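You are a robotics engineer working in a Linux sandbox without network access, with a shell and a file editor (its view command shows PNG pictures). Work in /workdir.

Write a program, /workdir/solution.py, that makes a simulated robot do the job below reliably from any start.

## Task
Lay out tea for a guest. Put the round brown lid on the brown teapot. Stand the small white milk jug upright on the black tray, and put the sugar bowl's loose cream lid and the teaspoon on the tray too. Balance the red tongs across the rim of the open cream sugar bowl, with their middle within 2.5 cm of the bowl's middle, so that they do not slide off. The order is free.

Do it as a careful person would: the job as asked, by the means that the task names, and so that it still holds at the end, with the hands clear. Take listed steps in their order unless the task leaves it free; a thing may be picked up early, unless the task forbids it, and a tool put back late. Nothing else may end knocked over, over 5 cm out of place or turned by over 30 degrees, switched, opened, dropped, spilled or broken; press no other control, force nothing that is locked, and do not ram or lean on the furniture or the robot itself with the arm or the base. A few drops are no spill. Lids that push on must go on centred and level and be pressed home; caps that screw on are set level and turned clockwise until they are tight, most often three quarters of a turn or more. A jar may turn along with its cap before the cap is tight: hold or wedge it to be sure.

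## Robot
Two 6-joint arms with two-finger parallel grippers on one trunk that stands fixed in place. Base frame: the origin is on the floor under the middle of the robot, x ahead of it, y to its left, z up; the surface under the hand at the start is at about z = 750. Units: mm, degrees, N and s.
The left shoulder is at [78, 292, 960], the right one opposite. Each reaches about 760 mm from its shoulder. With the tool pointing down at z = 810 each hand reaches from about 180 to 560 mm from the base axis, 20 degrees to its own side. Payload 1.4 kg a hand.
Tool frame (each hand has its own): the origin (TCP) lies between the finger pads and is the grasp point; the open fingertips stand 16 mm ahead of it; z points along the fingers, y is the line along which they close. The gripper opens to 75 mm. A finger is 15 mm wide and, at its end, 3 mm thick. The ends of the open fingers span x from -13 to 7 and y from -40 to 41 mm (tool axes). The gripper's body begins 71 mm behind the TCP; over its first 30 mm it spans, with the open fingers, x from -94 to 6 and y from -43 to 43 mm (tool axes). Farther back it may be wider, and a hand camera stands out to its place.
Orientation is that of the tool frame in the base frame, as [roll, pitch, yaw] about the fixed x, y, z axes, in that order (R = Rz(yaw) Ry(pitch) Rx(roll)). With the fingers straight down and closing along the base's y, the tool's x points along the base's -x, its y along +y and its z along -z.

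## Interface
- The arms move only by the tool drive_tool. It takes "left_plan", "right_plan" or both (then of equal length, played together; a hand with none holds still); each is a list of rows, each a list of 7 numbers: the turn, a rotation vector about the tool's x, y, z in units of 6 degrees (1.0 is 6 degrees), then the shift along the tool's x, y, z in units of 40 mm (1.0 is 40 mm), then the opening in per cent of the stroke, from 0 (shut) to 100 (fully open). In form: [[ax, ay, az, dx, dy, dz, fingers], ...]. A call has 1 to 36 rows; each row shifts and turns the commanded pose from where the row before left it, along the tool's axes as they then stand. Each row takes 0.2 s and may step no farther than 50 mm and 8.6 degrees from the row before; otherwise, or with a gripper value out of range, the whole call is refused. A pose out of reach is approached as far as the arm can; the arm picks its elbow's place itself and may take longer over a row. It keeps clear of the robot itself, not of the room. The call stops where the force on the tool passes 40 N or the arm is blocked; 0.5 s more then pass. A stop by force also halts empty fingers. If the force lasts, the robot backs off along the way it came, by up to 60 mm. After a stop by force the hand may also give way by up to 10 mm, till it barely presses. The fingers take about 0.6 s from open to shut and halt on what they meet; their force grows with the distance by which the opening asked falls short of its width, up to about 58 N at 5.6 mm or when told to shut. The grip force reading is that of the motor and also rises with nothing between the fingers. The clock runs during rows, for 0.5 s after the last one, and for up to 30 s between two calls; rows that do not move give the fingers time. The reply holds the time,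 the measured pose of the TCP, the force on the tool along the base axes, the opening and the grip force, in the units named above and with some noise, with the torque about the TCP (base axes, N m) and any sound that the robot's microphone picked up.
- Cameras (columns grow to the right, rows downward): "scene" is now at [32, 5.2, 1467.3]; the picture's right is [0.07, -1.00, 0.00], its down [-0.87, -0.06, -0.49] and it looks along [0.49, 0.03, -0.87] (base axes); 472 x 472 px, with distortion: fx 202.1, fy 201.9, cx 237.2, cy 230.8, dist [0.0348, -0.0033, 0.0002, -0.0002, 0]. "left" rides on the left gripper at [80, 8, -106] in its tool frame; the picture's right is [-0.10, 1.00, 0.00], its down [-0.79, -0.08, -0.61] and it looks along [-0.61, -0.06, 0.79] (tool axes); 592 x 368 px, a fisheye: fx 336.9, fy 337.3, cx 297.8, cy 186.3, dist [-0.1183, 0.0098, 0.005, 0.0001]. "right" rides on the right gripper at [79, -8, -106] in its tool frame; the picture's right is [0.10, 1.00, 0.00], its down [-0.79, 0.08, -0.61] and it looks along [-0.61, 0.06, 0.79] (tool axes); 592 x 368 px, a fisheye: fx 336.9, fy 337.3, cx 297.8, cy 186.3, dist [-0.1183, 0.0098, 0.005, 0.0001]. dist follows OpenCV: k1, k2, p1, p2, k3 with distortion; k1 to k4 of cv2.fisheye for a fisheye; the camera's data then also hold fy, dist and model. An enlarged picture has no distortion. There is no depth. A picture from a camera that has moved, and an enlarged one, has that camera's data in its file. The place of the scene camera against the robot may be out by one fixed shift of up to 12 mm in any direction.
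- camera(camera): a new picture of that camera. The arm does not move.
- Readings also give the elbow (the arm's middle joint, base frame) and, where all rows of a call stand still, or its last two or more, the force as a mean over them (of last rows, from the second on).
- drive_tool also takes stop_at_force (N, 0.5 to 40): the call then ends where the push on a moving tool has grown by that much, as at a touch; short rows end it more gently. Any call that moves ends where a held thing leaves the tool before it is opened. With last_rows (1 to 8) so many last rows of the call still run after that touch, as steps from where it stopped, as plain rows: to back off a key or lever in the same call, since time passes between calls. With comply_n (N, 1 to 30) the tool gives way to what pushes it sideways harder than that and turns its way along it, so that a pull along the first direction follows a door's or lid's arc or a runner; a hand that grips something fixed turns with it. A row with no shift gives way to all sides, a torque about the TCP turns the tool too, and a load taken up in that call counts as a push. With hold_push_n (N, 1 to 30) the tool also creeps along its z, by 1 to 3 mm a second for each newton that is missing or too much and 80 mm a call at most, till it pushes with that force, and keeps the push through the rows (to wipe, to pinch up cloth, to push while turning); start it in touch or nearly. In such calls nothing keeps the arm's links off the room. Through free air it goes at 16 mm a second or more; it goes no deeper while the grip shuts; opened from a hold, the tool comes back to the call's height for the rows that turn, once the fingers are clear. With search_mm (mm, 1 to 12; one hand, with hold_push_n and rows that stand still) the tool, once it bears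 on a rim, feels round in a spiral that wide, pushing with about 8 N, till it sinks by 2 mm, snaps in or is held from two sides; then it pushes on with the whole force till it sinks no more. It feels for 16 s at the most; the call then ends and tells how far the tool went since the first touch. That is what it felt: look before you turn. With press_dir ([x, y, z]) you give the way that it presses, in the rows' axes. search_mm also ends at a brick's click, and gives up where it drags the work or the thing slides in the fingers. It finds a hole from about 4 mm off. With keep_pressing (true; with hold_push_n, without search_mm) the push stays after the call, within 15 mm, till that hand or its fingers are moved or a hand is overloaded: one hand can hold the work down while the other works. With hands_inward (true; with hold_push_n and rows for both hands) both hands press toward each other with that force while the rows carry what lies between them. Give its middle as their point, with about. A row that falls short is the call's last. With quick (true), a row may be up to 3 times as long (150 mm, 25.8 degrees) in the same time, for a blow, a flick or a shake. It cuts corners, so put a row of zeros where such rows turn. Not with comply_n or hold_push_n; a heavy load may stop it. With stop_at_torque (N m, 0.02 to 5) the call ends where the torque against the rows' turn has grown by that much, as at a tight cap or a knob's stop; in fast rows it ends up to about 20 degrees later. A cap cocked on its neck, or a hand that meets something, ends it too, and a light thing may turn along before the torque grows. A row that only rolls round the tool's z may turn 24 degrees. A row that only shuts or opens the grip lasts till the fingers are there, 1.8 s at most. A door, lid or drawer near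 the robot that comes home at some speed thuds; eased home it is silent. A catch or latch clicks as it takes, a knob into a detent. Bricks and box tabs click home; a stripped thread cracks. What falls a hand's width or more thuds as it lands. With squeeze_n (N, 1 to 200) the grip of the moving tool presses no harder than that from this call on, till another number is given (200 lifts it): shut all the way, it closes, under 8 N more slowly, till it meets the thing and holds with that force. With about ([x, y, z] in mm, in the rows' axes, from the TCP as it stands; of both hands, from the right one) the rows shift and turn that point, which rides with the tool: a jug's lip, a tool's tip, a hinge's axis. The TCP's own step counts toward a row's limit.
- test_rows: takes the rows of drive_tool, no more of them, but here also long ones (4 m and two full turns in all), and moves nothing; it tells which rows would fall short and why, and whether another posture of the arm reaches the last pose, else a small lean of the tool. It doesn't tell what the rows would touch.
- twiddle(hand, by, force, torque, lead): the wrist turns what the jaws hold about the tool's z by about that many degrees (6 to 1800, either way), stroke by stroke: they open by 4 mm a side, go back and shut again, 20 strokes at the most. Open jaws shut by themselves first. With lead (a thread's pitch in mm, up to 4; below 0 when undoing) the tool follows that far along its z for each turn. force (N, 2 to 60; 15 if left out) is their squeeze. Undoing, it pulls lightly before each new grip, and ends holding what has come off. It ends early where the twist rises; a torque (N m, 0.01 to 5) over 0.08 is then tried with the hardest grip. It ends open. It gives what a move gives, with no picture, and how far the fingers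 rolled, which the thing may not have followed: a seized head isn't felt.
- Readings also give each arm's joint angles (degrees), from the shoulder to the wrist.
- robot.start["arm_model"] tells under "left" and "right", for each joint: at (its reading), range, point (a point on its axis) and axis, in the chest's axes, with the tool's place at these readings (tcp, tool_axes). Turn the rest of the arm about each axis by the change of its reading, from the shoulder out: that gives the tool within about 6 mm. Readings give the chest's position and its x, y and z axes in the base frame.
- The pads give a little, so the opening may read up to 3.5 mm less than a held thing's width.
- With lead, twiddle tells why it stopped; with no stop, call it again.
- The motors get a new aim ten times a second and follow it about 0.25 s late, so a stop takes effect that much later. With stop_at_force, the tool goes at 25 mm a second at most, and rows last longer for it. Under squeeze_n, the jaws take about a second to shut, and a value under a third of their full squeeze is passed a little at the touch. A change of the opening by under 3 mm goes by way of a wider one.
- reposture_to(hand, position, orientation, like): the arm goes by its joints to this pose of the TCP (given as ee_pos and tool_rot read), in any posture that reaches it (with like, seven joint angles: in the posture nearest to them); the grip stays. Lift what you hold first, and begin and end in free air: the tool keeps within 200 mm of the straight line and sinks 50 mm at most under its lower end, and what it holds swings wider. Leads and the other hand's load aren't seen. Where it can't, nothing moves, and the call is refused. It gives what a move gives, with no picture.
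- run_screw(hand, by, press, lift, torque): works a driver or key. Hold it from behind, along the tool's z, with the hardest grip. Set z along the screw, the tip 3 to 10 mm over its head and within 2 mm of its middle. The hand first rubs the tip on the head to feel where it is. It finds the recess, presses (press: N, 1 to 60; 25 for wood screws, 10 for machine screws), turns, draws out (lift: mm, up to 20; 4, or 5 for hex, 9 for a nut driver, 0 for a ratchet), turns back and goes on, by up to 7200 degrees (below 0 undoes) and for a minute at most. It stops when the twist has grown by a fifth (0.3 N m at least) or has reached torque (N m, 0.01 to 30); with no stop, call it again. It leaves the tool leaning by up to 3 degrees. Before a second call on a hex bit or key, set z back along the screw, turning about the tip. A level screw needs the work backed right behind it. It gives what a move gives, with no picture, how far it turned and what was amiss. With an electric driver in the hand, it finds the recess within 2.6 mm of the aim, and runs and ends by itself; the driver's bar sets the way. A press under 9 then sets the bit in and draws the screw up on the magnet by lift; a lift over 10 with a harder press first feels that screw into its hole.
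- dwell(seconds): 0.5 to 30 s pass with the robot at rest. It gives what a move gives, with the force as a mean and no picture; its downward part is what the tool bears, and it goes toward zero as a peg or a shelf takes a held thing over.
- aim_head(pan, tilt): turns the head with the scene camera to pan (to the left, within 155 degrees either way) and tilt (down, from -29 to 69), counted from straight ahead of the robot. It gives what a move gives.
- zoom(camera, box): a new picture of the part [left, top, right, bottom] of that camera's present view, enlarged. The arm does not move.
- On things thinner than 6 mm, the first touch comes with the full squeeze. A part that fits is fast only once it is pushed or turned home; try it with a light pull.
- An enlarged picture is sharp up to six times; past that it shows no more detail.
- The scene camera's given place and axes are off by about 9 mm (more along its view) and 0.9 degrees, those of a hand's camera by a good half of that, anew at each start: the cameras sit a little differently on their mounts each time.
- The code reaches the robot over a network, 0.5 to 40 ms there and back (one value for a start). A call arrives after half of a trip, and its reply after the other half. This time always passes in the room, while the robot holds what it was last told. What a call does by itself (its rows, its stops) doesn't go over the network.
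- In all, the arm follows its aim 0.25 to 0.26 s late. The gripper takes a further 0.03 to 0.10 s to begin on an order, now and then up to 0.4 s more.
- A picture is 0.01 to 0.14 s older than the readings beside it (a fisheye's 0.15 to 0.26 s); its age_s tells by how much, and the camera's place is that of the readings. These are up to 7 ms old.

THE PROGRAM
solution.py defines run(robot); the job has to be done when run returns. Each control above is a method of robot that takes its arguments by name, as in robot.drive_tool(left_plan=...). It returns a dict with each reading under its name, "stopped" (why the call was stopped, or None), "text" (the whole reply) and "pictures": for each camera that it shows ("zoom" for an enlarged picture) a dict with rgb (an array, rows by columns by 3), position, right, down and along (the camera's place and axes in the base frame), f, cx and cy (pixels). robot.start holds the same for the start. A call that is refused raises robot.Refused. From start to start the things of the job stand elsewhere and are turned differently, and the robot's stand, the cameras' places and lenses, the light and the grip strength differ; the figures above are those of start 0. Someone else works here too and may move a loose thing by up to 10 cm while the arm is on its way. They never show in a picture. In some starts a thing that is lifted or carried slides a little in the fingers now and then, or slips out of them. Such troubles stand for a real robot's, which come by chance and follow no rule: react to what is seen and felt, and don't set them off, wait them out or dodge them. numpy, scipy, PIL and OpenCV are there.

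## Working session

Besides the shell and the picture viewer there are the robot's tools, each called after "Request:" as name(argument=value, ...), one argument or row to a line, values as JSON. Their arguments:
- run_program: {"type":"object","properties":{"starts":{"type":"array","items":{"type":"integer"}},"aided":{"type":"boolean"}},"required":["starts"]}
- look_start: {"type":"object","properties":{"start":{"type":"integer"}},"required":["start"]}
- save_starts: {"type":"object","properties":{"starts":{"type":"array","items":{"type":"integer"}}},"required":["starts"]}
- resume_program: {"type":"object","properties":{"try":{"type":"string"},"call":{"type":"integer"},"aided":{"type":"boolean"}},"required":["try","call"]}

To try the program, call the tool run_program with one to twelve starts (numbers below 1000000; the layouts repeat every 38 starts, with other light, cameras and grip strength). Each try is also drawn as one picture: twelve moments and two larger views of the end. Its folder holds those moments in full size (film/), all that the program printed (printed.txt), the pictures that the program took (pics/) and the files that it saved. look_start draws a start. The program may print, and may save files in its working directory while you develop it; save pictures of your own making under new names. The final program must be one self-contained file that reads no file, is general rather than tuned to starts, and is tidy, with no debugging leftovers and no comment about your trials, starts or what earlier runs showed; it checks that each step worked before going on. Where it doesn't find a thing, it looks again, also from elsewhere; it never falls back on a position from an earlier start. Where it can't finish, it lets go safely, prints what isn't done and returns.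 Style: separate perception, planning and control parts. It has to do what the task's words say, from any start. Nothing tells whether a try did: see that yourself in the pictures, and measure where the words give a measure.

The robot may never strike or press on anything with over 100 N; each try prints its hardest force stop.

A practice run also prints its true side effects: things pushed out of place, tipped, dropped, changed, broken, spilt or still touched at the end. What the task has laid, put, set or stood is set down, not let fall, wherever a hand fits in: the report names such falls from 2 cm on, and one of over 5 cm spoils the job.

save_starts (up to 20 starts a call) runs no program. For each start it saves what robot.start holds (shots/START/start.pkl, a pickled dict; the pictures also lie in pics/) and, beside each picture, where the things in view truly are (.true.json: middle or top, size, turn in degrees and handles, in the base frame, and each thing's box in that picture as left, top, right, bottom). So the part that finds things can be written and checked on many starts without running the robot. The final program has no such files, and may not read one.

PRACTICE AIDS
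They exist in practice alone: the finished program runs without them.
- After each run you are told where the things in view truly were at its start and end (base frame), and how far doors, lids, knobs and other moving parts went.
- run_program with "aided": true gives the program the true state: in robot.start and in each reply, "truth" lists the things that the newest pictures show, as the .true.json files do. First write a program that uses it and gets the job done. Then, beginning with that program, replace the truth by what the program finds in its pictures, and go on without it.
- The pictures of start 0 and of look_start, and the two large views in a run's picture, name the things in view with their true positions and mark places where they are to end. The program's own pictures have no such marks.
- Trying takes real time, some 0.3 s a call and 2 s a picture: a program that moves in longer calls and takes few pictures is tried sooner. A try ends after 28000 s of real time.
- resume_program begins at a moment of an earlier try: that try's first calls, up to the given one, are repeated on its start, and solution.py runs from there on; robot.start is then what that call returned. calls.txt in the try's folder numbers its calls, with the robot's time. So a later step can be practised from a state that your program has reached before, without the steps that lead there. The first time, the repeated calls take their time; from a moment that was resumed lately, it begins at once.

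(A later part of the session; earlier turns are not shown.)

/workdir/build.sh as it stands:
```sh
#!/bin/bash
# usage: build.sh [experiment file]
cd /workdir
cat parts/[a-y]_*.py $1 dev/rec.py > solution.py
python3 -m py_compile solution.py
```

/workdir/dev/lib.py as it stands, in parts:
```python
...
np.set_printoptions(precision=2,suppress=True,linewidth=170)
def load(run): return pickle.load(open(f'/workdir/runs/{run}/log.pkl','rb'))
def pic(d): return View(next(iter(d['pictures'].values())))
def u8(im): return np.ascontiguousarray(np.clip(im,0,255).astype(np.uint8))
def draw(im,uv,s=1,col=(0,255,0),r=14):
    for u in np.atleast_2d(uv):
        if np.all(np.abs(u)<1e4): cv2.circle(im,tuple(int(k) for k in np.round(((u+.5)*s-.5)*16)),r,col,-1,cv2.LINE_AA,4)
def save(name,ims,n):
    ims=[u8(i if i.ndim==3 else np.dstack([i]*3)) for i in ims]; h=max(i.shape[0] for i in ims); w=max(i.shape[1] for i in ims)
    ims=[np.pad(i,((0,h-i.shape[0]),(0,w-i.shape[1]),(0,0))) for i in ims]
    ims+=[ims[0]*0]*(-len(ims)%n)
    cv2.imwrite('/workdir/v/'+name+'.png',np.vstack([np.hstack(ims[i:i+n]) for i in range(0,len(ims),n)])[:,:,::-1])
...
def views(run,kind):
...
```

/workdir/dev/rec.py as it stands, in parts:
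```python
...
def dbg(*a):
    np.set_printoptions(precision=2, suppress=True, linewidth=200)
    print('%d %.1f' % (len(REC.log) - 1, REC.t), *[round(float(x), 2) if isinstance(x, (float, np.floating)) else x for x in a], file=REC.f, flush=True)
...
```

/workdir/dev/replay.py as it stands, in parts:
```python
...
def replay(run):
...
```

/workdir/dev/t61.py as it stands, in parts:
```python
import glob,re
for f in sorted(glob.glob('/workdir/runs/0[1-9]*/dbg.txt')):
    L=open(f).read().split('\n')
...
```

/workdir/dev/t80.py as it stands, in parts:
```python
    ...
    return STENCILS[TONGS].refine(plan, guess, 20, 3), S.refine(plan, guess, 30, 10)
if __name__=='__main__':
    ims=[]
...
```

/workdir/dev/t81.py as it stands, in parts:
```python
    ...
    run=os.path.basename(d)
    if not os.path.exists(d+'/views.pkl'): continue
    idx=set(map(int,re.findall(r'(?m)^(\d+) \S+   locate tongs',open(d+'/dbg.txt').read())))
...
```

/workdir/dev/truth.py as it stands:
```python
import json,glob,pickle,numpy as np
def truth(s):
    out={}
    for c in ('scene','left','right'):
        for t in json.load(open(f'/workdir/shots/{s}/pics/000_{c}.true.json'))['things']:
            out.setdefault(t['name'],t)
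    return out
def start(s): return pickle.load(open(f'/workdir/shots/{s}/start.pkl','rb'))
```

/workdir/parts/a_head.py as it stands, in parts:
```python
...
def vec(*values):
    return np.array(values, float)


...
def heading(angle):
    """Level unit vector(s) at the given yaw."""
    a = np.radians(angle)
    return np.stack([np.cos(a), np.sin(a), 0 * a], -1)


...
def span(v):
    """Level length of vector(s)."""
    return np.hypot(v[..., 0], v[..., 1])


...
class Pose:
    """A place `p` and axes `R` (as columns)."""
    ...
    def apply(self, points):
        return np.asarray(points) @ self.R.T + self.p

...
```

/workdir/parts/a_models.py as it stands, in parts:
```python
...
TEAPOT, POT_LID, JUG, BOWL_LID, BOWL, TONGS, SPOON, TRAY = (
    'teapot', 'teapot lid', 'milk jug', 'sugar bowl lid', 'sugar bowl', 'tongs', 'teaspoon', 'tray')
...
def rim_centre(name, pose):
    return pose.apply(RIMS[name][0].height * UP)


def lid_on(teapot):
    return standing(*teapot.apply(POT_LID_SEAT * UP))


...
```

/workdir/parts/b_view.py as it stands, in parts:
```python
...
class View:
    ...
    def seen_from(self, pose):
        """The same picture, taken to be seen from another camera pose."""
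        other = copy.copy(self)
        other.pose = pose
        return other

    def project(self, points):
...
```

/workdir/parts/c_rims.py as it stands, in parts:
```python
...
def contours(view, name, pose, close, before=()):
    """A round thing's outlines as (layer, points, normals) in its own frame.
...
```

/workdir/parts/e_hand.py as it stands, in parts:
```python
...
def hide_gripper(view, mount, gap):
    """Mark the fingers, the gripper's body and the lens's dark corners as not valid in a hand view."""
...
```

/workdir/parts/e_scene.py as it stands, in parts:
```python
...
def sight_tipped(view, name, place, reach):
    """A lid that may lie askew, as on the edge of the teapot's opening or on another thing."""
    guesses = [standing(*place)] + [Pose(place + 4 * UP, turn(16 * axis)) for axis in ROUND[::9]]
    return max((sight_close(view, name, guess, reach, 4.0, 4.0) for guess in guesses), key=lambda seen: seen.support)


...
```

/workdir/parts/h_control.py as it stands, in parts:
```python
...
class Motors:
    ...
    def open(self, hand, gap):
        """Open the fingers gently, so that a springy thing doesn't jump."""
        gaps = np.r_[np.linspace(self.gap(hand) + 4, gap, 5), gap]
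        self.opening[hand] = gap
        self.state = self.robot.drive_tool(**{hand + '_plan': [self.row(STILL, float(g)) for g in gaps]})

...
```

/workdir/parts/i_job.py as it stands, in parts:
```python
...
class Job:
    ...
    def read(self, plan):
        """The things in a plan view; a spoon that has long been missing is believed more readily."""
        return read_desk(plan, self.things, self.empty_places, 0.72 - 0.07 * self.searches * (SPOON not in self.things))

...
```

```bash
cd /workdir; grep -E "MOVE|SETBACK|DROP|lid above|check lid|touch" runs/037_start12/dbg.txt | cut -c1-150 | tail -48; cat runs/037_start12/printed.txt
```

```text
40 34.2 MOVE sugar bowl lid left 6.11 True 40.0 [647.71  66.39 787.66] [ 383.83 -189.86  755.  ]
81 83.5 DROP sugar bowl lid [ 384.09 -189.78  772.62] ['carry_out', 'put', 'creep', 'nudge']
82 84.8 SETBACK the fingers do not hold the sugar bowl lid
98 95.4 MOVE sugar bowl lid right 0.31 True 25.0 [ 380.67 -191.71  794.06] [ 383.83 -190.75  755.  ]
138 138.1   touch -1.33
155 147.7 MOVE teaspoon right 3.53 True 5.0 [347.21 -37.38 767.96] [ 438.   -269.74  755.  ]
202 197.3   touch -3.88
220 208.0 MOVE milk jug right 2.86 True 25.0 [533.56 -42.   837.06] [ 438.17 -350.18  755.  ]
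260 252.9 DROP milk jug [ 438.1  -349.97  767.42] ['carry_out', 'put', 'creep', 'nudge']
261 254.7 SETBACK the fingers do not hold the milk jug
276 261.7 MOVE milk jug right 1.22 True 20.0 [ 434.07 -338.5   842.4 ] [ 439.93 -350.65  755.  ]
317 306.3   touch 0.54
334 318.4 MOVE tongs left 2.83 True 5.0 [372.   376.65 773.96] [333.59 172.74 809.  ]
375 366.4   touch 3.44
392 377.0 MOVE teapot lid left 13.32 True 55.0 [513.57 325.63 788.74] [719.66 445.68 834.  ]
419 407.5 SETBACK the fingers do not hold the teapot lid
431 412.7 MOVE teapot lid left 13.6 True 55.0 [513.56 328.21 788.74] [719.62 445.66 834.  ]
458 442.2 DROP teapot lid [522.01 325.37 772.35] ['work', 'carry_out', 'take', 'rise']
459 443.5 SETBACK the fingers do not hold the teapot lid
473 449.8 MOVE teapot lid left 13.62 True 55.0 [513.54 321.56 788.74] [719.63 445.68 834.  ]
526 503.3   lid above -2.15
548 519.5   lid above -3.0
569 535.0   lid above -4.32
578 543.1   check lid 0.64 11.87 0.58 1.37
592 550.8 MOVE teapot lid left 3.29 True 65.0 [711.34 440.76 871.23] [718.99 445.62 834.  ]
603 568.4   check lid 0.53 4.4 0.48 7.21
646 607.5   lid above 4.34
682 634.2   lid above -2.12
703 649.7   lid above 0.23
729 668.9   lid above 4.62
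749 683.6   lid above -0.05
774 702.3   lid above -1.11
810 728.8   lid above -2.93
810 728.8 SETBACK it does not sink into the opening
846 760.2   lid above 1.74
867 775.9   lid above 1.58
889 792.1   lid above 1.42
910 807.4   lid above 0.91
930 822.3   lid above 1.97
950 837.0   lid above 1.9
973 854.1   lid above 6.1
997 870.7 MOVE teapot lid left 3.15 True 65.0 [712.89 435.77 871.23] [721.77 437.61 834.  ]
1009 890.4   check lid 0.55 15.06 0.34 11.09
1057 933.6   lid above -0.56
1079 949.8   lid above -6.38
1089 958.0   check lid 0.42 0.42 0.34 3.89
Moving the sugar bowl lid: the fingers do not hold the sugar bowl lid.
Moving the milk jug: the fingers do not hold the milk jug.
Moving the teapot lid: the fingers do not hold the teapot lid.
Moving the teapot lid: the fingers do not hold the teapot lid.
The teapot lid did not stay in place.
Moving the teapot lid: it does not sink into the opening.
Tea is laid out.
```

```bash
cd /workdir; python3 - <<'E'
import glob,re,os
rows=[]
for d in sorted(glob.glob('runs/03[0-7]_*')):
    if not os.path.exists(d+'/dbg.txt'): continue
    t=open(d+'/dbg.txt').read()
    mv=re.findall(r'MOVE teapot lid \w+ (\S+) True (\S+) \[.*?\] \[(.*?)\]',t)
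    n=len(re.findall('lid above',t))
    s=int(d.split('start')[1])
    if mv and (n>1 or float(mv[0][1])>=50): rows.append((s%38,d[5:],mv[0][1],mv[-1][2].split()[:2],len(mv),n,re.findall(r'check lid \S+ (\S+) \S+ (\S+)',t)))
for r in sorted(rows): print(*r)
E
```

```text
3 034_start155 50.0 ['686.59', '458.52'] 1 1 [('1.08', '2.01')]
3 037_start3 50.0 ['686.53', '458.17'] 2 1 [('1.33', '0.93')]
4 035_start156 30.0 ['604.37', '422.49'] 1 2 [('0.69', '1.65')]
5 035_start157 45.0 ['664.07', '437.72'] 2 3 [('1.15', '1.71')]
6 037_start6 30.0 ['524.7', '424.12'] 2 2 [('0.79', '3.02')]
12 031_start12 50.0 ['718.88', '445.86'] 1 1 [('1.49', '1.58')]
12 031_start88 50.0 ['721.16', '442.79'] 1 1 [('1.43', '1.44')]
12 032_start50 50.0 ['718.31', '441.54'] 3 1 [('5.61', '2.34'), ('1.42', '2.77')]
12 035_start164 55.0 ['719.74', '444.67'] 1 1 [('2.02', '1.21')]
12 037_start12 55.0 ['721.77', '437.61'] 5 19 [('11.87', '1.37'), ('4.4', '7.21'), ('15.06', '11.09'), ('0.42', '3.89')]
13 035_start165 35.0 ['631.02', '316.07'] 1 2 [('0.54', '2.3')]
17 036_start169 45.0 ['674.34', '359.91'] 1 2 [('0.92', '1.12')]
21 033_start135 35.0 ['638.4', '297.54'] 1 3 [('0.89', '1.99')]
21 037_start21 35.0 ['637.96', '295.87'] 1 2 [('0.89', '0.82')]
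23 036_start175 35.0 ['626.55', '400.38'] 1 2 [('0.73', '1.75')]
26 031_start64 50.0 ['698.44', '473.4'] 1 1 [('2.16', '4.08')]
26 032_start102 50.0 ['699.33', '474.21'] 1 1 [('1.86', '3.13')]
26 032_start64 50.0 ['698.72', '473.02'] 1 1 [('1.77', '1.56')]
26 033_start140 50.0 ['699.87', '476.84'] 1 1 [('1.03', '1.61')]
26 036_start178 50.0 ['701.42', '473.83'] 1 1 [('2.88', '2.88')]
27 033_start141 40.0 ['651.16', '361.15'] 1 2 [('1.15', '1.62')]
32 034_start146 30.0 ['567.74', '351.83'] 1 2 [('1.48', '1.36')]
33 032_start71 45.0 ['701.01', '478.'] 3 8 [('15.86', '3.59'), ('15.68', '2.14'), ('1.38', '4.16')]
33 034_start147 50.0 ['705.68', '478.83'] 1 1 [('3.43', '3.91')]
```

```bash
cd /workdir; ./build.sh
```

```text
(no output)
```

Request:
run_program(
  starts=[240,261,254,278,299,316,337,354,375,292],
  aided=true,
)

```text
start 240: the program ran to its end; ended at 706 s after 531 calls; force stops 0; side effects: milk jug tipped; milk jug was dropped, not set down; milk jug was let fall 6 cm into its place; picture: runs/041_start240/film.png
truly, at the start (base frame, mm): teapot lid middle [512.0, 322.0, 770.0], turned -48.0 degrees; teapot middle [704.0, 439.0, 797.0], turned -6.0 degrees; milk jug middle [545.0, -44.0, 800.0], turned -2.0 degrees; tea tray top [410.0, -270.0, 755.0], turned -90.0 degrees; sugar bowl lid middle [643.0, 61.0, 768.0], turned -82.0 degrees; teaspoon middle [336.0, -37.0, 757.0], turned 144.0 degrees; tongs middle [372.0, 368.0, 765.0], turned -90.0 degrees; sugar bowl middle [327.0, 174.0, 782.0], turned 158.0 degrees; leather tray middle [410.0, -270.0, 761.0], turned -90.0 degrees; top desk drawer middle [459.0, 80.0, 613.0], slid to 0.0 (shut 0.0, open 360.0)
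truly, at the end (base frame, mm): teapot lid middle [710.0, 439.0, 854.0], turned -38.0 degrees; teapot middle [705.0, 439.0, 797.0], turned -5.0 degrees; milk jug middle [494.0, -209.0, 787.0], turned 18.0 degrees; tea tray top [410.0, -270.0, 755.0], turned -90.0 degrees; sugar bowl lid middle [378.0, -166.0, 773.0], turned -100.0 degrees; teaspoon middle [412.0, -258.0, 762.0], turned 174.0 degrees; tongs middle [330.0, 178.0, 824.0], turned -24.0 degrees; sugar bowl middle [327.0, 174.0, 782.0], turned 158.0 degrees; leather tray middle [410.0, -270.0, 761.0], turned -90.0 degrees; tea bag middle [547.0, -510.0, 760.0]
truly, parts that move: top desk drawer slides from 0 (shut) to 360 (open) mm: 0 at the start, 0 to 0 on the way, 0 at the end; kettle lid turns from 0 (shut) to 80 (open) degrees: 0 at the start, 0 to 0 on the way, 0 at the end; kettle switch turns from 0 (shut) to 14 (open) degrees: 0 at the start, 0 to 0 on the way, 0 at the end; desk light switch rocker turns from -7 (shut) to 7 (open) degrees: 7 at the start, 7 to 7 on the way, 7 at the end; kettle lid button slides from 0 (shut) to 3 (open) mm: -0 at the start, -0 to -0 on the way, -0 at the end; middle desk drawer slides from 0 (shut) to 360 (open) mm: 0 at the start, 0 to 0 on the way, 0 at the end; earbud case lid turns from 0 (shut) to 100 (open) degrees: -0 at the start, -0 to -0 on the way, -0 at the end
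Moving the sugar bowl lid: the hand camera does not find the sugar bowl lid.
Moving the milk jug: the fingers do not hold the milk jug.
Moving the milk jug: the hand camera does not find the milk jug.
Not done: the milk jug is not on the tray.

start 261: the program ran to its end; ended at 344 s after 358 calls; force stops 0; side effects: none; picture: runs/041_start261/film.png
truly, at the start (base frame, mm): teapot lid middle [643.0, 282.0, 770.0], turned -13.0 degrees; teapot middle [710.0, 479.0, 797.0], turned -10.0 degrees; milk jug middle [608.0, -10.0, 800.0], turned 0.0 degrees; tea tray top [415.0, -266.0, 755.0], turned 93.0 degrees; sugar bowl lid middle [706.0, 108.0, 768.0], turned 139.0 degrees; teaspoon middle [447.0, -51.0, 757.0], turned 17.0 degrees; tongs middle [553.0, 276.0, 765.0], turned -90.0 degrees; sugar bowl middle [473.0, 135.0, 782.0], turned 99.0 degrees; leather tray middle [415.0, -266.0, 761.0], turned 93.0 degrees
truly, at the end (base frame, mm): teapot lid middle [713.0, 480.0, 854.0], turned 5.0 degrees; teapot middle [710.0, 479.0, 797.0], turned -10.0 degrees; milk jug middle [443.0, -344.0, 805.0], turned -17.0 degrees; tea tray top [415.0, -266.0, 755.0], turned 93.0 degrees; sugar bowl lid middle [378.0, -168.0, 773.0], turned 131.0 degrees; teaspoon middle [414.0, -240.0, 762.0], turned 8.0 degrees; tongs middle [471.0, 141.0, 824.0], turned -23.0 degrees; sugar bowl middle [473.0, 135.0, 782.0], turned 99.0 degrees; leather tray middle [415.0, -266.0, 761.0], turned 93.0 degrees; tea bag middle [597.0, -460.0, 760.0]
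truly, parts that move: top desk drawer slides from 0 (shut) to 360 (open) mm: 0 at the start, 0 to 0 on the way, 0 at the end; kettle lid turns from 0 (shut) to 80 (open) degrees: 0 at the start, 0 to 0 on the way, 0 at the end; kettle switch turns from 0 (shut) to 14 (open) degrees: 0 at the start, 0 to 0 on the way, 0 at the end; kettle lid button slides from 0 (shut) to 3 (open) mm: -0 at the start, -0 to -0 on the way, -0 at the end; middle desk drawer slides from 0 (shut) to 360 (open) mm: 0 at the start, 0 to 0 on the way, 0 at the end; earbud case lid turns from 0 (shut) to 100 (open) degrees: -0 at the start, -0 to -0 on the way, -0 at the end
Tea is laid out.

start 254: the program ran to its end; ended at 346 s after 369 calls; force stops 0; side effects: none; picture: runs/041_start254/film.png
truly, at the start (base frame, mm): teapot lid middle [519.0, 232.0, 770.0], turned -79.0 degrees; teapot middle [689.0, 479.0, 797.0], turned -168.0 degrees; milk jug middle [630.0, -21.0, 800.0], turned -31.0 degrees; tea tray top [410.0, -220.0, 755.0], turned -90.0 degrees; sugar bowl lid middle [626.0, 115.0, 768.0], turned -132.0 degrees; teaspoon middle [398.0, 11.0, 757.0], turned 8.0 degrees; tongs middle [515.0, 422.0, 765.0], turned -90.0 degrees; sugar bowl middle [288.0, 183.0, 782.0], turned -96.0 degrees; leather tray middle [410.0, -220.0, 761.0], turned -90.0 degrees; top desk drawer middle [459.0, 130.0, 613.0], slid to 0.0 (shut 0.0, open 360.0)
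truly, at the end (base frame, mm): teapot lid middle [685.0, 479.0, 854.0], turned -55.0 degrees; teapot middle [689.0, 479.0, 797.0], turned -168.0 degrees; milk jug middle [429.0, -301.0, 805.0], turned -19.0 degrees; tea tray top [410.0, -220.0, 755.0], turned -90.0 degrees; sugar bowl lid middle [373.0, -139.0, 773.0], turned -167.0 degrees; teaspoon middle [426.0, -214.0, 762.0], turned 35.0 degrees; tongs middle [281.0, 182.0, 824.0], turned 147.0 degrees; sugar bowl middle [290.0, 183.0, 782.0], turned -93.0 degrees; leather tray middle [410.0, -220.0, 761.0], turned -90.0 degrees; tea bag middle [547.0, -460.0, 760.0]
truly, parts that move: top desk drawer slides from 0 (shut) to 360 (open) mm: 0 at the start, 0 to 0 on the way, 0 at the end; kettle lid turns from 0 (shut) to 80 (open) degrees: 0 at the start, 0 to 0 on the way, 0 at the end; kettle switch turns from 0 (shut) to 14 (open) degrees: 0 at the start, 0 to 0 on the way, 0 at the end; kettle lid button slides from 0 (shut) to 3 (open) mm: -0 at the start, -0 to -0 on the way, -0 at the end; desk light switch rocker turns from -7 (shut) to 7 (open) degrees: 7 at the start, 7 to 7 on the way, 7 at the end; earbud case lid turns from 0 (shut) to 100 (open) degrees: -0 at the start, -0 to -0 on the way, -0 at the end; middle desk drawer slides from 0 (shut) to 360 (open) mm: 0 at the start, 0 to 0 on the way, 0 at the end
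Tea is laid out.

start 278: the program ran to its end; ended at 353 s after 380 calls; force stops 0; side effects: none; picture: runs/041_start278/film.png
truly, at the start (base frame, mm): teapot lid middle [512.0, 322.0, 770.0], turned -48.0 degrees; teapot middle [704.0, 439.0, 797.0], turned -6.0 degrees; milk jug middle [545.0, -44.0, 800.0], turned -2.0 degrees; tea tray top [410.0, -270.0, 755.0], turned -90.0 degrees; sugar bowl lid middle [643.0, 61.0, 768.0], turned -82.0 degrees; teaspoon middle [336.0, -37.0, 757.0], turned 144.0 degrees; tongs middle [372.0, 368.0, 765.0], turned -90.0 degrees; sugar bowl middle [327.0, 174.0, 782.0], turned 158.0 degrees; leather tray middle [410.0, -270.0, 761.0], turned -90.0 degrees; top desk drawer middle [459.0, 80.0, 613.0], slid to 0.0 (shut 0.0, open 360.0)
truly, at the end (base frame, mm): teapot lid middle [708.0, 440.0, 854.0], turned -38.0 degrees; teapot middle [704.0, 439.0, 797.0], turned -6.0 degrees; milk jug middle [441.0, -358.0, 805.0], turned -40.0 degrees; tea tray top [410.0, -270.0, 755.0], turned -90.0 degrees; sugar bowl lid middle [376.0, -193.0, 773.0], turned -117.0 degrees; teaspoon middle [427.0, -269.0, 762.0], turned -154.0 degrees; tongs middle [329.0, 177.0, 824.0], turned -24.0 degrees; sugar bowl middle [327.0, 174.0, 782.0], turned 158.0 degrees; leather tray middle [410.0, -270.0, 761.0], turned -90.0 degrees; tea bag middle [547.0, -510.0, 760.0]
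truly, parts that move: top desk drawer slides from 0 (shut) to 360 (open) mm: 0 at the start, 0 to 0 on the way, 0 at the end; kettle lid turns from 0 (shut) to 80 (open) degrees: 0 at the start, 0 to 0 on the way, 0 at the end; kettle switch turns from 0 (shut) to 14 (open) degrees: 0 at the start, 0 to 0 on the way, 0 at the end; desk light switch rocker turns from -7 (shut) to 7 (open) degrees: 7 at the start, 7 to 7 on the way, 7 at the end; kettle lid button slides from 0 (shut) to 3 (open) mm: -0 at the start, -0 to -0 on the way, -0 at the end; middle desk drawer slides from 0 (shut) to 360 (open) mm: 0 at the start, 0 to 0 on the way, 0 at the end; earbud case lid turns from 0 (shut) to 100 (open) degrees: -0 at the start, -0 to -0 on the way, -0 at the end
Tea is laid out.

start 299: the program ran to its end; ended at 483 s after 506 calls; force stops 0; side effects: none; picture: runs/041_start299/film.png
truly, at the start (base frame, mm): teapot lid middle [643.0, 282.0, 770.0], turned -13.0 degrees; teapot middle [710.0, 480.0, 797.0], turned -10.0 degrees; milk jug middle [608.0, -10.0, 800.0], turned 0.0 degrees; tea tray top [415.0, -266.0, 755.0], turned 93.0 degrees; sugar bowl lid middle [706.0, 108.0, 768.0], turned 139.0 degrees; teaspoon middle [447.0, -51.0, 757.0], turned 17.0 degrees; tongs middle [553.0, 276.0, 765.0], turned -90.0 degrees; sugar bowl middle [473.0, 135.0, 782.0], turned 99.0 degrees; leather tray middle [415.0, -266.0, 761.0], turned 93.0 degrees
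truly, at the end (base frame, mm): teapot lid middle [735.0, 426.0, 854.0], turned -13.0 degrees; teapot middle [730.0, 425.0, 797.0], turned -7.0 degrees; milk jug middle [440.0, -342.0, 805.0], turned -19.0 degrees; tea tray top [415.0, -266.0, 755.0], turned 93.0 degrees; sugar bowl lid middle [380.0, -172.0, 773.0], turned 131.0 degrees; teaspoon middle [417.0, -239.0, 762.0], turned 8.0 degrees; tongs middle [478.0, 138.0, 824.0], turned -23.0 degrees; sugar bowl middle [473.0, 135.0, 782.0], turned 99.0 degrees; leather tray middle [415.0, -266.0, 761.0], turned 93.0 degrees; tea bag middle [597.0, -460.0, 760.0]
truly, parts that move: top desk drawer slides from 0 (shut) to 360 (open) mm: 0 at the start, 0 to 0 on the way, 0 at the end; kettle lid turns from 0 (shut) to 80 (open) degrees: 0 at the start, 0 to 0 on the way, 0 at the end; kettle switch turns from 0 (shut) to 14 (open) degrees: 0 at the start, 0 to 0 on the way, 0 at the end; kettle lid button slides from 0 (shut) to 3 (open) mm: -0 at the start, -0 to -0 on the way, -0 at the end; earbud case lid turns from 0 (shut) to 100 (open) degrees: -0 at the start, -0 to -0 on the way, -0 at the end; middle desk drawer slides from 0 (shut) to 360 (open) mm: 0 at the start, 0 to 0 on the way, 0 at the end
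Moving the teapot lid: the fingers do not hold the teapot lid.
Moving the teapot lid: the teapot is not where it was.
Tea is laid out.

start 316: the program ran to its end; ended at 364 s after 381 calls; force stops 0; side effects: none; picture: runs/041_start316/film.png
truly, at the start (base frame, mm): teapot lid middle [512.0, 322.0, 770.0], turned -48.0 degrees; teapot middle [704.0, 439.0, 797.0], turned -6.0 degrees; milk jug middle [545.0, -44.0, 800.0], turned -2.0 degrees; tea tray top [410.0, -270.0, 755.0], turned -90.0 degrees; sugar bowl lid middle [643.0, 61.0, 768.0], turned -82.0 degrees; teaspoon middle [336.0, -37.0, 757.0], turned 144.0 degrees; tongs middle [372.0, 368.0, 765.0], turned -90.0 degrees; sugar bowl middle [327.0, 174.0, 782.0], turned 158.0 degrees; leather tray middle [410.0, -270.0, 761.0], turned -90.0 degrees; top desk drawer middle [459.0, 80.0, 613.0], slid to 0.0 (shut 0.0, open 360.0)
truly, at the end (base frame, mm): teapot lid middle [708.0, 440.0, 854.0], turned -38.0 degrees; teapot middle [704.0, 439.0, 797.0], turned -6.0 degrees; milk jug middle [441.0, -361.0, 805.0], turned -41.0 degrees; tea tray top [410.0, -270.0, 755.0], turned -90.0 degrees; sugar bowl lid middle [377.0, -192.0, 773.0], turned -117.0 degrees; teaspoon middle [429.0, -270.0, 762.0], turned -153.0 degrees; tongs middle [329.0, 178.0, 824.0], turned -25.0 degrees; sugar bowl middle [327.0, 174.0, 782.0], turned 158.0 degrees; leather tray middle [410.0, -270.0, 761.0], turned -90.0 degrees; tea bag middle [547.0, -510.0, 760.0]
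truly, parts that move: top desk drawer slides from 0 (shut) to 360 (open) mm: 0 at the start, 0 to 0 on the way, 0 at the end; kettle lid turns from 0 (shut) to 80 (open) degrees: 0 at the start, 0 to 0 on the way, 0 at the end; kettle switch turns from 0 (shut) to 14 (open) degrees: 0 at the start, 0 to 0 on the way, 0 at the end; desk light switch rocker turns from -7 (shut) to 7 (open) degrees: 7 at the start, 7 to 7 on the way, 7 at the end; kettle lid button slides from 0 (shut) to 3 (open) mm: -0 at the start, -0 to -0 on the way, -0 at the end; middle desk drawer slides from 0 (shut) to 360 (open) mm: 0 at the start, 0 to 0 on the way, 0 at the end; earbud case lid turns from 0 (shut) to 100 (open) degrees: -0 at the start, -0 to -0 on the way, -0 at the end
Tea is laid out.

start 337: the program ran to its end; ended at 493 s after 534 calls; force stops 0; side effects: none; picture: runs/041_start337/film.png
truly, at the start (base frame, mm): teapot lid middle [643.0, 282.0, 770.0], turned -13.0 degrees; teapot middle [710.0, 479.0, 797.0], turned -10.0 degrees; milk jug middle [608.0, -10.0, 800.0], turned 0.0 degrees; tea tray top [415.0, -266.0, 755.0], turned 93.0 degrees; sugar bowl lid middle [706.0, 108.0, 768.0], turned 139.0 degrees; teaspoon middle [447.0, -51.0, 757.0], turned 17.0 degrees; tongs middle [553.0, 276.0, 765.0], turned -90.0 degrees; sugar bowl middle [473.0, 135.0, 782.0], turned 99.0 degrees; leather tray middle [415.0, -266.0, 761.0], turned 93.0 degrees; top desk drawer middle [509.0, 130.0, 613.0], slid to 0.0 (shut 0.0, open 360.0)
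truly, at the end (base frame, mm): teapot lid middle [711.0, 478.0, 857.0], turned 4.0 degrees; teapot middle [710.0, 479.0, 797.0], turned -11.0 degrees; milk jug middle [437.0, -346.0, 805.0], turned -18.0 degrees; tea tray top [415.0, -266.0, 755.0], turned 93.0 degrees; sugar bowl lid middle [376.0, -173.0, 773.0], turned 99.0 degrees; teaspoon middle [417.0, -240.0, 762.0], turned 9.0 degrees; tongs middle [474.0, 137.0, 824.0], turned -23.0 degrees; sugar bowl middle [473.0, 134.0, 782.0], turned 100.0 degrees; leather tray middle [415.0, -266.0, 761.0], turned 93.0 degrees; tea bag middle [597.0, -460.0, 760.0]
truly, parts that move: top desk drawer slides from 0 (shut) to 360 (open) mm: 0 at the start, 0 to 0 on the way, 0 at the end; kettle lid turns from 0 (shut) to 80 (open) degrees: 0 at the start, 0 to 0 on the way, 0 at the end; kettle switch turns from 0 (shut) to 14 (open) degrees: 0 at the start, 0 to 0 on the way, 0 at the end; kettle lid button slides from 0 (shut) to 3 (open) mm: -0 at the start, -0 to -0 on the way, -0 at the end; earbud case lid turns from 0 (shut) to 100 (open) degrees: -0 at the start, -0 to -0 on the way, -0 at the end; middle desk drawer slides from 0 (shut) to 360 (open) mm: 0 at the start, 0 to 0 on the way, 0 at the end
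The teapot lid did not stay in place.
The teapot lid did not stay in place.
Tea is laid out.

start 354: the program ran to its end; ended at 483 s after 497 calls; force stops 0; side effects: none; picture: runs/041_start354/film.png
truly, at the start (base frame, mm): teapot lid middle [512.0, 322.0, 770.0], turned -48.0 degrees; teapot middle [704.0, 439.0, 797.0], turned -6.0 degrees; milk jug middle [545.0, -44.0, 800.0], turned -2.0 degrees; tea tray top [410.0, -270.0, 755.0], turned -90.0 degrees; sugar bowl lid middle [643.0, 61.0, 768.0], turned -82.0 degrees; teaspoon middle [336.0, -37.0, 757.0], turned 144.0 degrees; tongs middle [372.0, 368.0, 765.0], turned -90.0 degrees; sugar bowl middle [327.0, 174.0, 782.0], turned 158.0 degrees; leather tray middle [410.0, -270.0, 761.0], turned -90.0 degrees; top desk drawer middle [459.0, 80.0, 613.0], slid to 0.0 (shut 0.0, open 360.0)
truly, at the end (base frame, mm): teapot lid middle [708.0, 440.0, 854.0], turned -35.0 degrees; teapot middle [704.0, 439.0, 797.0], turned -6.0 degrees; milk jug middle [426.0, -348.0, 805.0], turned -18.0 degrees; tea tray top [410.0, -270.0, 755.0], turned -90.0 degrees; sugar bowl lid middle [379.0, -194.0, 773.0], turned -118.0 degrees; teaspoon middle [442.0, -249.0, 762.0], turned -124.0 degrees; tongs middle [330.0, 176.0, 824.0], turned -23.0 degrees; sugar bowl middle [327.0, 174.0, 782.0], turned 158.0 degrees; leather tray middle [410.0, -270.0, 761.0], turned -90.0 degrees; tea bag middle [547.0, -510.0, 760.0]
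truly, parts that move: top desk drawer slides from 0 (shut) to 360 (open) mm: 0 at the start, 0 to 0 on the way, 0 at the end; kettle lid turns from 0 (shut) to 80 (open) degrees: 0 at the start, 0 to 0 on the way, 0 at the end; kettle switch turns from 0 (shut) to 14 (open) degrees: 0 at the start, 0 to 0 on the way, 0 at the end; desk light switch rocker turns from -7 (shut) to 7 (open) degrees: 7 at the start, 7 to 7 on the way, 7 at the end; kettle lid button slides from 0 (shut) to 3 (open) mm: -0 at the start, -0 to -0 on the way, -0 at the end; middle desk drawer slides from 0 (shut) to 360 (open) mm: 0 at the start, 0 to 0 on the way, 0 at the end; earbud case lid turns from 0 (shut) to 100 (open) degrees: -0 at the start, -0 to -0 on the way, -0 at the end
Moving the teaspoon: the fingers do not hold the teaspoon.
Moving the teaspoon: the hand camera does not find the teaspoon.
Moving the teaspoon: the right arm was stopped.
Tea is laid out.

start 375: the program ran to its end; ended at 359 s after 377 calls; force stops 0; side effects: none; picture: runs/041_start375/film.png
truly, at the start (base frame, mm): teapot lid middle [643.0, 282.0, 770.0], turned -13.0 degrees; teapot middle [710.0, 479.0, 797.0], turned -10.0 degrees; milk jug middle [608.0, -10.0, 800.0], turned 0.0 degrees; tea tray top [415.0, -266.0, 755.0], turned 93.0 degrees; sugar bowl lid middle [706.0, 108.0, 768.0], turned 139.0 degrees; teaspoon middle [447.0, -51.0, 757.0], turned 17.0 degrees; tongs middle [553.0, 276.0, 765.0], turned -90.0 degrees; sugar bowl middle [473.0, 135.0, 782.0], turned 99.0 degrees; leather tray middle [415.0, -266.0, 761.0], turned 93.0 degrees
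truly, at the end (base frame, mm): teapot lid middle [650.0, 493.0, 854.0], turned 9.0 degrees; teapot middle [648.0, 495.0, 797.0], turned -11.0 degrees; milk jug middle [440.0, -345.0, 805.0], turned -17.0 degrees; tea tray top [415.0, -266.0, 755.0], turned 93.0 degrees; sugar bowl lid middle [375.0, -171.0, 773.0], turned 98.0 degrees; teaspoon middle [412.0, -240.0, 762.0], turned 9.0 degrees; tongs middle [473.0, 139.0, 824.0], turned -23.0 degrees; sugar bowl middle [473.0, 134.0, 782.0], turned 98.0 degrees; leather tray middle [415.0, -266.0, 761.0], turned 93.0 degrees; tea bag middle [597.0, -460.0, 760.0]
truly, parts that move: top desk drawer slides from 0 (shut) to 360 (open) mm: 0 at the start, 0 to 0 on the way, 0 at the end; kettle lid turns from 0 (shut) to 80 (open) degrees: 0 at the start, 0 to 0 on the way, 0 at the end; kettle switch turns from 0 (shut) to 14 (open) degrees: 0 at the start, 0 to 0 on the way, 0 at the end; kettle lid button slides from 0 (shut) to 3 (open) mm: -0 at the start, -0 to -0 on the way, -0 at the end; middle desk drawer slides from 0 (shut) to 360 (open) mm: 0 at the start, 0 to 0 on the way, 0 at the end; earbud case lid turns from 0 (shut) to 100 (open) degrees: -0 at the start, -0 to -0 on the way, -0 at the end
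Tea is laid out.

start 292: the program ran to its end; ended at 341 s after 366 calls; force stops 0; side effects: none; picture: runs/041_start292/film.png
truly, at the start (base frame, mm): teapot lid middle [519.0, 232.0, 770.0], turned -79.0 degrees; teapot middle [689.0, 479.0, 797.0], turned -168.0 degrees; milk jug middle [630.0, -20.0, 800.0], turned -31.0 degrees; tea tray top [410.0, -220.0, 755.0], turned -90.0 degrees; sugar bowl lid middle [626.0, 115.0, 768.0], turned -132.0 degrees; teaspoon middle [398.0, 11.0, 757.0], turned 8.0 degrees; tongs middle [515.0, 422.0, 765.0], turned -90.0 degrees; sugar bowl middle [288.0, 183.0, 782.0], turned -96.0 degrees; leather tray middle [410.0, -220.0, 761.0], turned -90.0 degrees
truly, at the end (base frame, mm): teapot lid middle [684.0, 477.0, 854.0], turned -56.0 degrees; teapot middle [689.0, 479.0, 797.0], turned -168.0 degrees; milk jug middle [432.0, -301.0, 805.0], turned -19.0 degrees; tea tray top [410.0, -220.0, 755.0], turned -90.0 degrees; sugar bowl lid middle [374.0, -141.0, 773.0], turned -168.0 degrees; teaspoon middle [424.0, -216.0, 762.0], turned 35.0 degrees; tongs middle [278.0, 184.0, 824.0], turned 144.0 degrees; sugar bowl middle [288.0, 183.0, 782.0], turned -96.0 degrees; leather tray middle [410.0, -220.0, 761.0], turned -90.0 degrees; tea bag middle [547.0, -460.0, 760.0]
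truly, parts that move: kettle lid turns from 0 (shut) to 80 (open) degrees: 0 at the start, 0 to 0 on the way, 0 at the end; top desk drawer slides from 0 (shut) to 360 (open) mm: 0 at the start, 0 to 0 on the way, 0 at the end; kettle switch turns from 0 (shut) to 14 (open) degrees: 0 at the start, 0 to 0 on the way, 0 at the end; kettle lid button slides from 0 (shut) to 3 (open) mm: -0 at the start, -0 to -0 on the way, -0 at the end; desk light switch rocker turns from -7 (shut) to 7 (open) degrees: 7 at the start, 7 to 7 on the way, 7 at the end; earbud case lid turns from 0 (shut) to 100 (open) degrees: -0 at the start, -0 to -0 on the way, -0 at the end; middle desk drawer slides from 0 (shut) to 360 (open) mm: 0 at the start, 0 to 0 on the way, 0 at the end
Tea is laid out.
```

```bash
cd /workdir; grep -E "MOVE|SETBACK|TRUE milk|carry|held|gap|stop" runs/041_start240/dbg.txt | awk '/MOVE milk/{f=1} f' | head -24 | cut -c1-150; echo; grep -E "MOVE|SETBACK|TRUE teapot|lid above|check lid|held|locate teapot" runs/041_start337/dbg.txt | awk '/MOVE teapot/{f=1} f' | awk '!/TRUE/ || /\[.* 8[45][0-9]\. /' | cut -c1-150 | tail -70
```

```text
129 123.2 MOVE milk jug right 2.76 True 25.0 [534.2  -42.93 837.06] [ 422.17 -350.67  755.  ]
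148 147.1 gap 61.6
149        TRUE milk jug [541. -46. 800.   1.] -2.0 
150        TRUE milk jug [541. -46. 802.   1.] -1.0 
151        TRUE milk jug [542. -46. 805.   1.] -1.0 
152        TRUE milk jug [543. -45. 809.   1.] -2.0 
154        TRUE milk jug [544. -45. 814.   1.] -1.0 
155        TRUE milk jug [545. -44. 819.   1.] -1.0 
156        TRUE milk jug [545. -44. 823.   0.] -1.0 
157        TRUE milk jug [545. -44. 826.   0.] -1.0 
159 154.7   held 0.55 [-3.64  0.23  9.9 ] tilt [ 0.04 -0.2  -0.02]
159 154.7 carry 2.87 [ 422.17 -350.67  755.  ] 7.43
160        TRUE milk jug [ 502. -195.  787.   96.] 6.0 
160 158.6       stop: stopped in row 11 (right hand): the held thing left the tool; the commanded pose is now the measured one
160 158.6 SETBACK the fingers do not hold the milk jug
176 166.9 MOVE milk jug right 3.25 True 30.0 [532.94 -44.63 834.82] [ 422.84 -348.    755.  ]
179 178.6 SETBACK the hand camera does not find the milk jug
226 290.6 MOVE sugar bowl lid right 5.04 True 45.0 [644.72 -24.13 787.07] [ 383.78 -169.41  755.  ]
247 311.3 gap 18.8
257 318.1   held 0.73 [ 1.03 -0.02  8.9 ] tilt [ 0.18  0.02 -0.18]
257 318.1 carry 3.86 [ 383.78 -169.41  755.  ] 16.2
258        TRUE milk jug [ 494. -209.  787.   96.] 18.0 
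260 324.9   held 0.75 [ 1.06 -0.35  8.89] tilt [-0.14  0.6   0.15]
322 447.0 MOVE tongs left 2.82 True 5.0 [373.33 375.32 773.96] [334.61 171.96 809.  ]

40 34.2 MOVE teapot lid left 8.52 True 50.0 [624.99 281.19 789.43] [706.21 479.95 834.  ]
47 51.4   locate teapot lid 0.88 [ 3.56 -1.01 -1.75] [ 0.01 -0.01]
55 57.2   locate teapot lid 0.81 [-4.64  0.77  2.08] [-0. -0.]
71 69.9   held 0.83 [-0.45 -0.31 10.5 ] tilt [ 0.11 -0.49 -0.13]
74 76.9   held 0.82 [-0.89 -0.46 12.21] tilt [-0.22  0.4   0.26]
78 79.8   held 0.76 [ 0.35 -0.09 10.18] tilt [ 0.15  0.37 -0.18]
78 79.8   locate teapot 0.86 [-2.14  2.52  3.31] [ 0.01 -0.01]
79        TRUE teapot lid [712. 478. 857.   2.] 4.0 [ -0.76  -0.51 857.  ]
85 85.4   lid above -1.0
92 90.1   held 0.76 [ 0.02 -0.27 11.1 ] tilt [ 0.17  0.15 -0.2 ]
92 90.1   locate teapot 0.84 [-1.05 -0.97 -0.84] [ 0.01 -0.01]
99 95.9   lid above -0.02
107 101.3   held 0.78 [-0.73 -0.47 12.59] tilt [-0.74  0.13  0.89]
107 101.3   locate teapot 0.81 [-0.14 -1.47 -0.53] [ 0.   -0.01]
113 106.3   lid above -0.07
114        TRUE teapot lid [712. 478. 855.   1.] 4.0 [ -0.76  -0.51 855.  ]
115        TRUE teapot lid [711. 478. 855.   1.] 4.0 [ -1.76  -0.51 855.  ]
121 111.7   held 0.72 [ 0.2  -0.56 11.09] tilt [ 0.12  0.84 -0.16]
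121 111.7   locate teapot 0.83 [-0.43  0.38  1.63] [ 0.01 -0.01]
129        TRUE teapot lid [711. 479. 859.   1.] 4.0 [ -1.76   0.49 859.  ]
130        TRUE teapot lid [711. 479. 857.   1.] 4.0 [ -1.76   0.49 857.  ]
132        TRUE teapot lid [712. 479. 857.   2.] 4.0 [ -0.76   0.49 857.  ]
132 120.3   lid above -5.03
133        TRUE teapot lid [711. 479. 855.   1.] 4.0 [ -1.76   0.49 855.  ]
134        TRUE teapot lid [711. 479. 854.   0.] 4.0 [ -1.76   0.49 854.  ]
140 127.0   check lid 0.69 9.55 0.6 1.61
155 135.6 MOVE teapot lid left 1.54 True 55.0 [693.77 475.66 872.74] [701.66 477.85 834.  ]
165 152.2   check lid 0.72 9.47 0.57 1.64
170        TRUE teapot lid [712. 478. 854.   0.] 4.0 [ -0.76  -0.51 854.  ]
172        TRUE teapot lid [711. 478. 855.   0.] 4.0 [ -1.76  -0.51 855.  ]
173        TRUE teapot lid [711. 478. 859.   0.] 4.0 [ -1.76  -0.51 859.  ]
182 166.3   held 0.73 [-0.93 -0.26 14.  ] tilt [-0.28 -8.53  0.52]
185 173.4   held 0.73 [-0.88 -0.21 13.89] tilt [ 0.23  0.06 -0.34]
191 177.8   held 0.7 [ 1.   -0.22 10.04] tilt [ 0.74  0.33 -1.1 ]
191 177.8   locate teapot 0.8 [-0.47  2.33  3.19] [ 0.   -0.01]
208 190.8   lid above -0.48
210        TRUE teapot lid [714. 480. 859.   1.] 4.0 [  1.25   1.53 859.  ]
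211        TRUE teapot lid [711. 479. 859.   0.] 4.0 [ -1.75   0.53 859.  ]
215 195.4   held 0.74 [-0.84 -0.59 12.75] tilt [-0.14 -1.39  0.21]
215 195.4   locate teapot 0.79 [-4.96 -1.77  3.33] [-0.01 -0.03]
220 199.0   held 0.77 [-0.83 -0.66 12.34] tilt [-0.1  -0.44  0.14]
220 199.0   locate teapot 0.75 [-0.61  0.81  0.58] [-0.   -0.03]
233        TRUE teapot lid [711. 479. 858.   1.] 4.0 [ -1.75   0.53 858.  ]
234        TRUE teapot lid [711. 479. 857.   1.] 4.0 [ -1.75   0.53 857.  ]
235        TRUE teapot lid [711. 479. 856.   1.] 4.0 [ -1.75   0.53 856.  ]
235 210.3   lid above -9.59
237        TRUE teapot lid [711. 478. 857.   7.] 4.0 [ -1.75  -0.47 857.  ]
246 219.2   check lid 0.72 10.58 0.41 1.8
260 226.7 MOVE teaspoon right 2.31 True 5.0 [437.66 -52.43 767.96] [ 399.08 -247.12  755.  ]
328 290.5 MOVE milk jug right 2.95 True 35.0 [572.32 -13.86 836.19] [ 402.57 -347.95  755.  ]
355 320.3   held 0.63 [-2.19  0.53 10.89] tilt [ 0.2  -0.08 -0.14]
358 327.9   held 0.59 [-2.08 -0.01  9.15] tilt [-0.37 -1.36  0.25]
388 347.7 MOVE sugar bowl lid left 8.73 True 45.0 [687.68 107.75 787.07] [ 360.98 -171.98  755.  ]
416 380.0   held 0.78 [-1.2  -0.61  9.03] tilt [-0.36  0.34  0.36]
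419 386.8   held 0.78 [-0.62  0.15  7.57] tilt [ 0.59 -0.19 -0.59]
450 409.7 MOVE tongs left 2.38 True 10.0 [534.22 280.4  773.85] [459.06 129.78 809.  ]
480 443.3   held [0. 0. 0.] 0.02
483 450.4   held [0. 0. 0.] 0.06
514 471.1 MOVE teapot lid left 2.43 True 60.0 [699.84 474.88 872.  ] [706.89 479.92 834.  ]
524 488.2   check lid 0.65 1.28 0.47 4.87
```

```bash
cd /workdir/dev; cat > t82.py <<'E'
from lib import *
import re
def lidviews(run,idx=None):
    d='/workdir/runs/'+run
    if idx is None: idx=set(map(int,re.findall(r'(?m)^(\d+) \S+   check lid',open(d+'/dbg.txt').read())))
    L=load(run)
    for o in replay(run):
        if o['kind']=='hand' and o['i'] in idx:
            v=pic(L[o['i']][1]); hide_gripper(v,Pose(*o['mount']),o['gap']); v=v.seen_from(Pose(*o['pose']))
            T={}
            for n,dd in L[:o['i']+1]:
                for t in dd.get('truth') or []: T[t['name']]=t
            yield o['i'],v,Pose(*o['things'][TEAPOT]),T,Pose(*o['tool'])
if __name__=='__main__':
    ims=[]
    for spec in sys.argv[1:]:
        run=spec.split(':')[0]
        for i,v,pot,T,tool in lidviews(run,set(map(int,spec.split(':')[1].split(','))) if ':' in spec else None):
            lid=sight_tipped(v,POT_LID,lid_on(pot).p,12); c=v.project(rim_centre(POT_LID,lid.pose)).astype(int)
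            S=2; im=u8((v.rgb/255)**.6*255); im=cv2.resize(im,None,fx=S,fy=S,interpolation=cv2.INTER_CUBIC)
            _,pts,_=contours(v,POT_LID,lid.pose,True)[0]; draw(im,v.project(lid.pose.apply(pts))[::2],S,r=12)
            im=np.pad(im,((300,300),(300,300),(0,0)))[300+c[1]*S-150:300+c[1]*S+150,300+c[0]*S-240:300+c[0]*S+240].copy()
            e=v.pose.p-rim_centre(POT_LID,lid.pose); el=np.degrees(np.arctan2(e[2],span(e)))
            cv2.putText(im,'%s %d el%.0f est%.0f true%s z%s'%(run[9:],i,el,np.degrees(np.arccos(lid.pose.R[2,2])),T['teapot lid'].get('tilt'),T['teapot lid']['centre'][2]),(5,20),0,.6,(0,255,255)); ims.append(im)
    save('a',ims,3)
E
python3 t82.py 041_start337 037_start12 032_start71:0 041_start240
```

```text
(no output)
```

View /workdir/v/a.png

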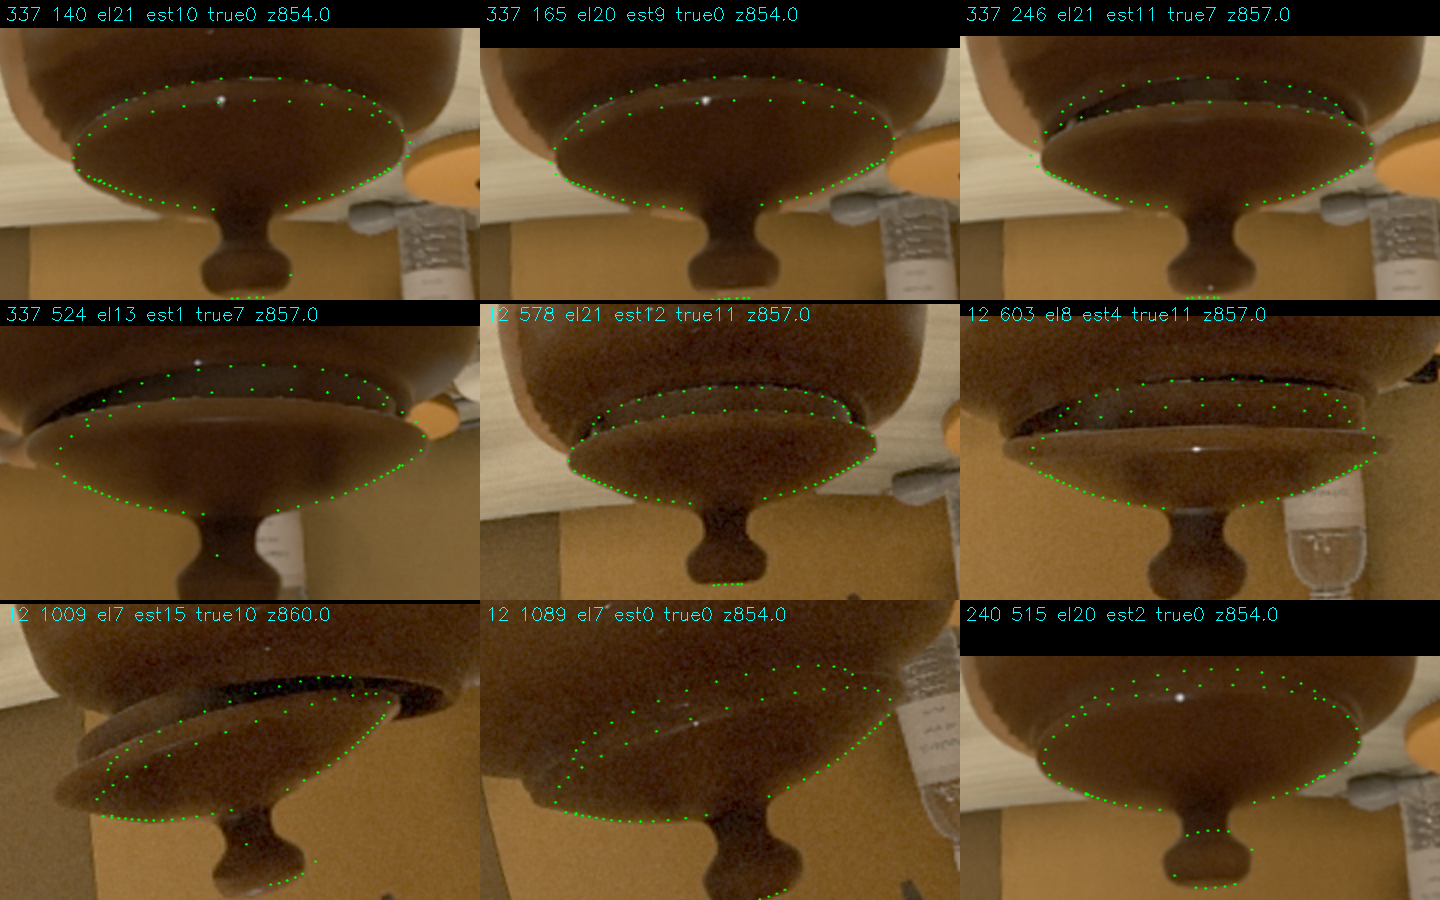

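```bash
cd /workdir/dev; cat > t83.py <<'E'
from t82 import *
out=[]
for d in sorted(glob.glob('/workdir/runs/0[1-9]*')):
    run=os.path.basename(d)
    if not os.path.exists(d+'/views.pkl') or not os.path.exists(d+'/dbg.txt'): continue
    if 'check lid' not in open(d+'/dbg.txt').read(): continue
    try:
        for i,v,pot,T,tool in lidviews(run):
            if 'teapot lid' not in T: continue
            e=v.pose.p-rim_centre(POT_LID,lid_on(pot)); el=np.degrees(np.arctan2(e[2],span(e)))
            out.append(dict(run=run,i=i,rgb=v.rgb.astype(np.uint8),valid=v.valid,pose=(v.pose.p,v.pose.R),focal=v.focal,centre=v.centre,dist=v.dist,pot=(pot.p,pot.R),tilt=T['teapot lid'].get('tilt') or 0,z=T['teapot lid']['centre'][2],el=el,off=vec(*T['teapot lid']['centre'])-T['teapot']['centre']-2.8*heading(T['teapot']['yaw']),tool=(tool.p,tool.R)))
    except Exception as e: print(run,repr(e))
pickle.dump(out,open('/tmp/lidchecks.pkl','wb'))
print(len(out),sum(o['tilt']>3 for o in out))
for o in out:
    if o['tilt']>2 or o['z']>855: print(o['run'],o['i'],round(o['el']),o['tilt'],o['z'],o['off'][:2])
print(np.histogram([o['el'] for o in out],[0,10,15,20,25,30,35,40,50,90]))
E
python3 t83.py
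```

```text
134 11
027_start126 498 17 7 857.0 [ 0.22 -1.71]
027_start126 521 21 7 857.0 [ 0.22 -1.71]
031_start64 101 18 6 857.0 [-0.26  0.58]
031_start71 168 9 9 857.0 [2.23 1.44]
032_start71 104 22 14 857.0 [-2.76 -0.51]
032_start71 128 19 14 857.0 [-2.76 -0.51]
037_start12 578 22 11 857.0 [-2.79 -0.76]
037_start12 603 10 11 857.0 [-2.79 -0.76]
037_start12 1009 9 10 860.0 [  1.21 -11.76]
041_start337 246 20 7 857.0 [-1.75 -0.47]
041_start337 524 16 7 857.0 [-1.75 -0.47]
(array([ 4,  5, 17, 19, 16, 24, 36, 13,  0]), array([ 0, 10, 15, 20, 25, 30, 35, 40, 50, 90]))
```

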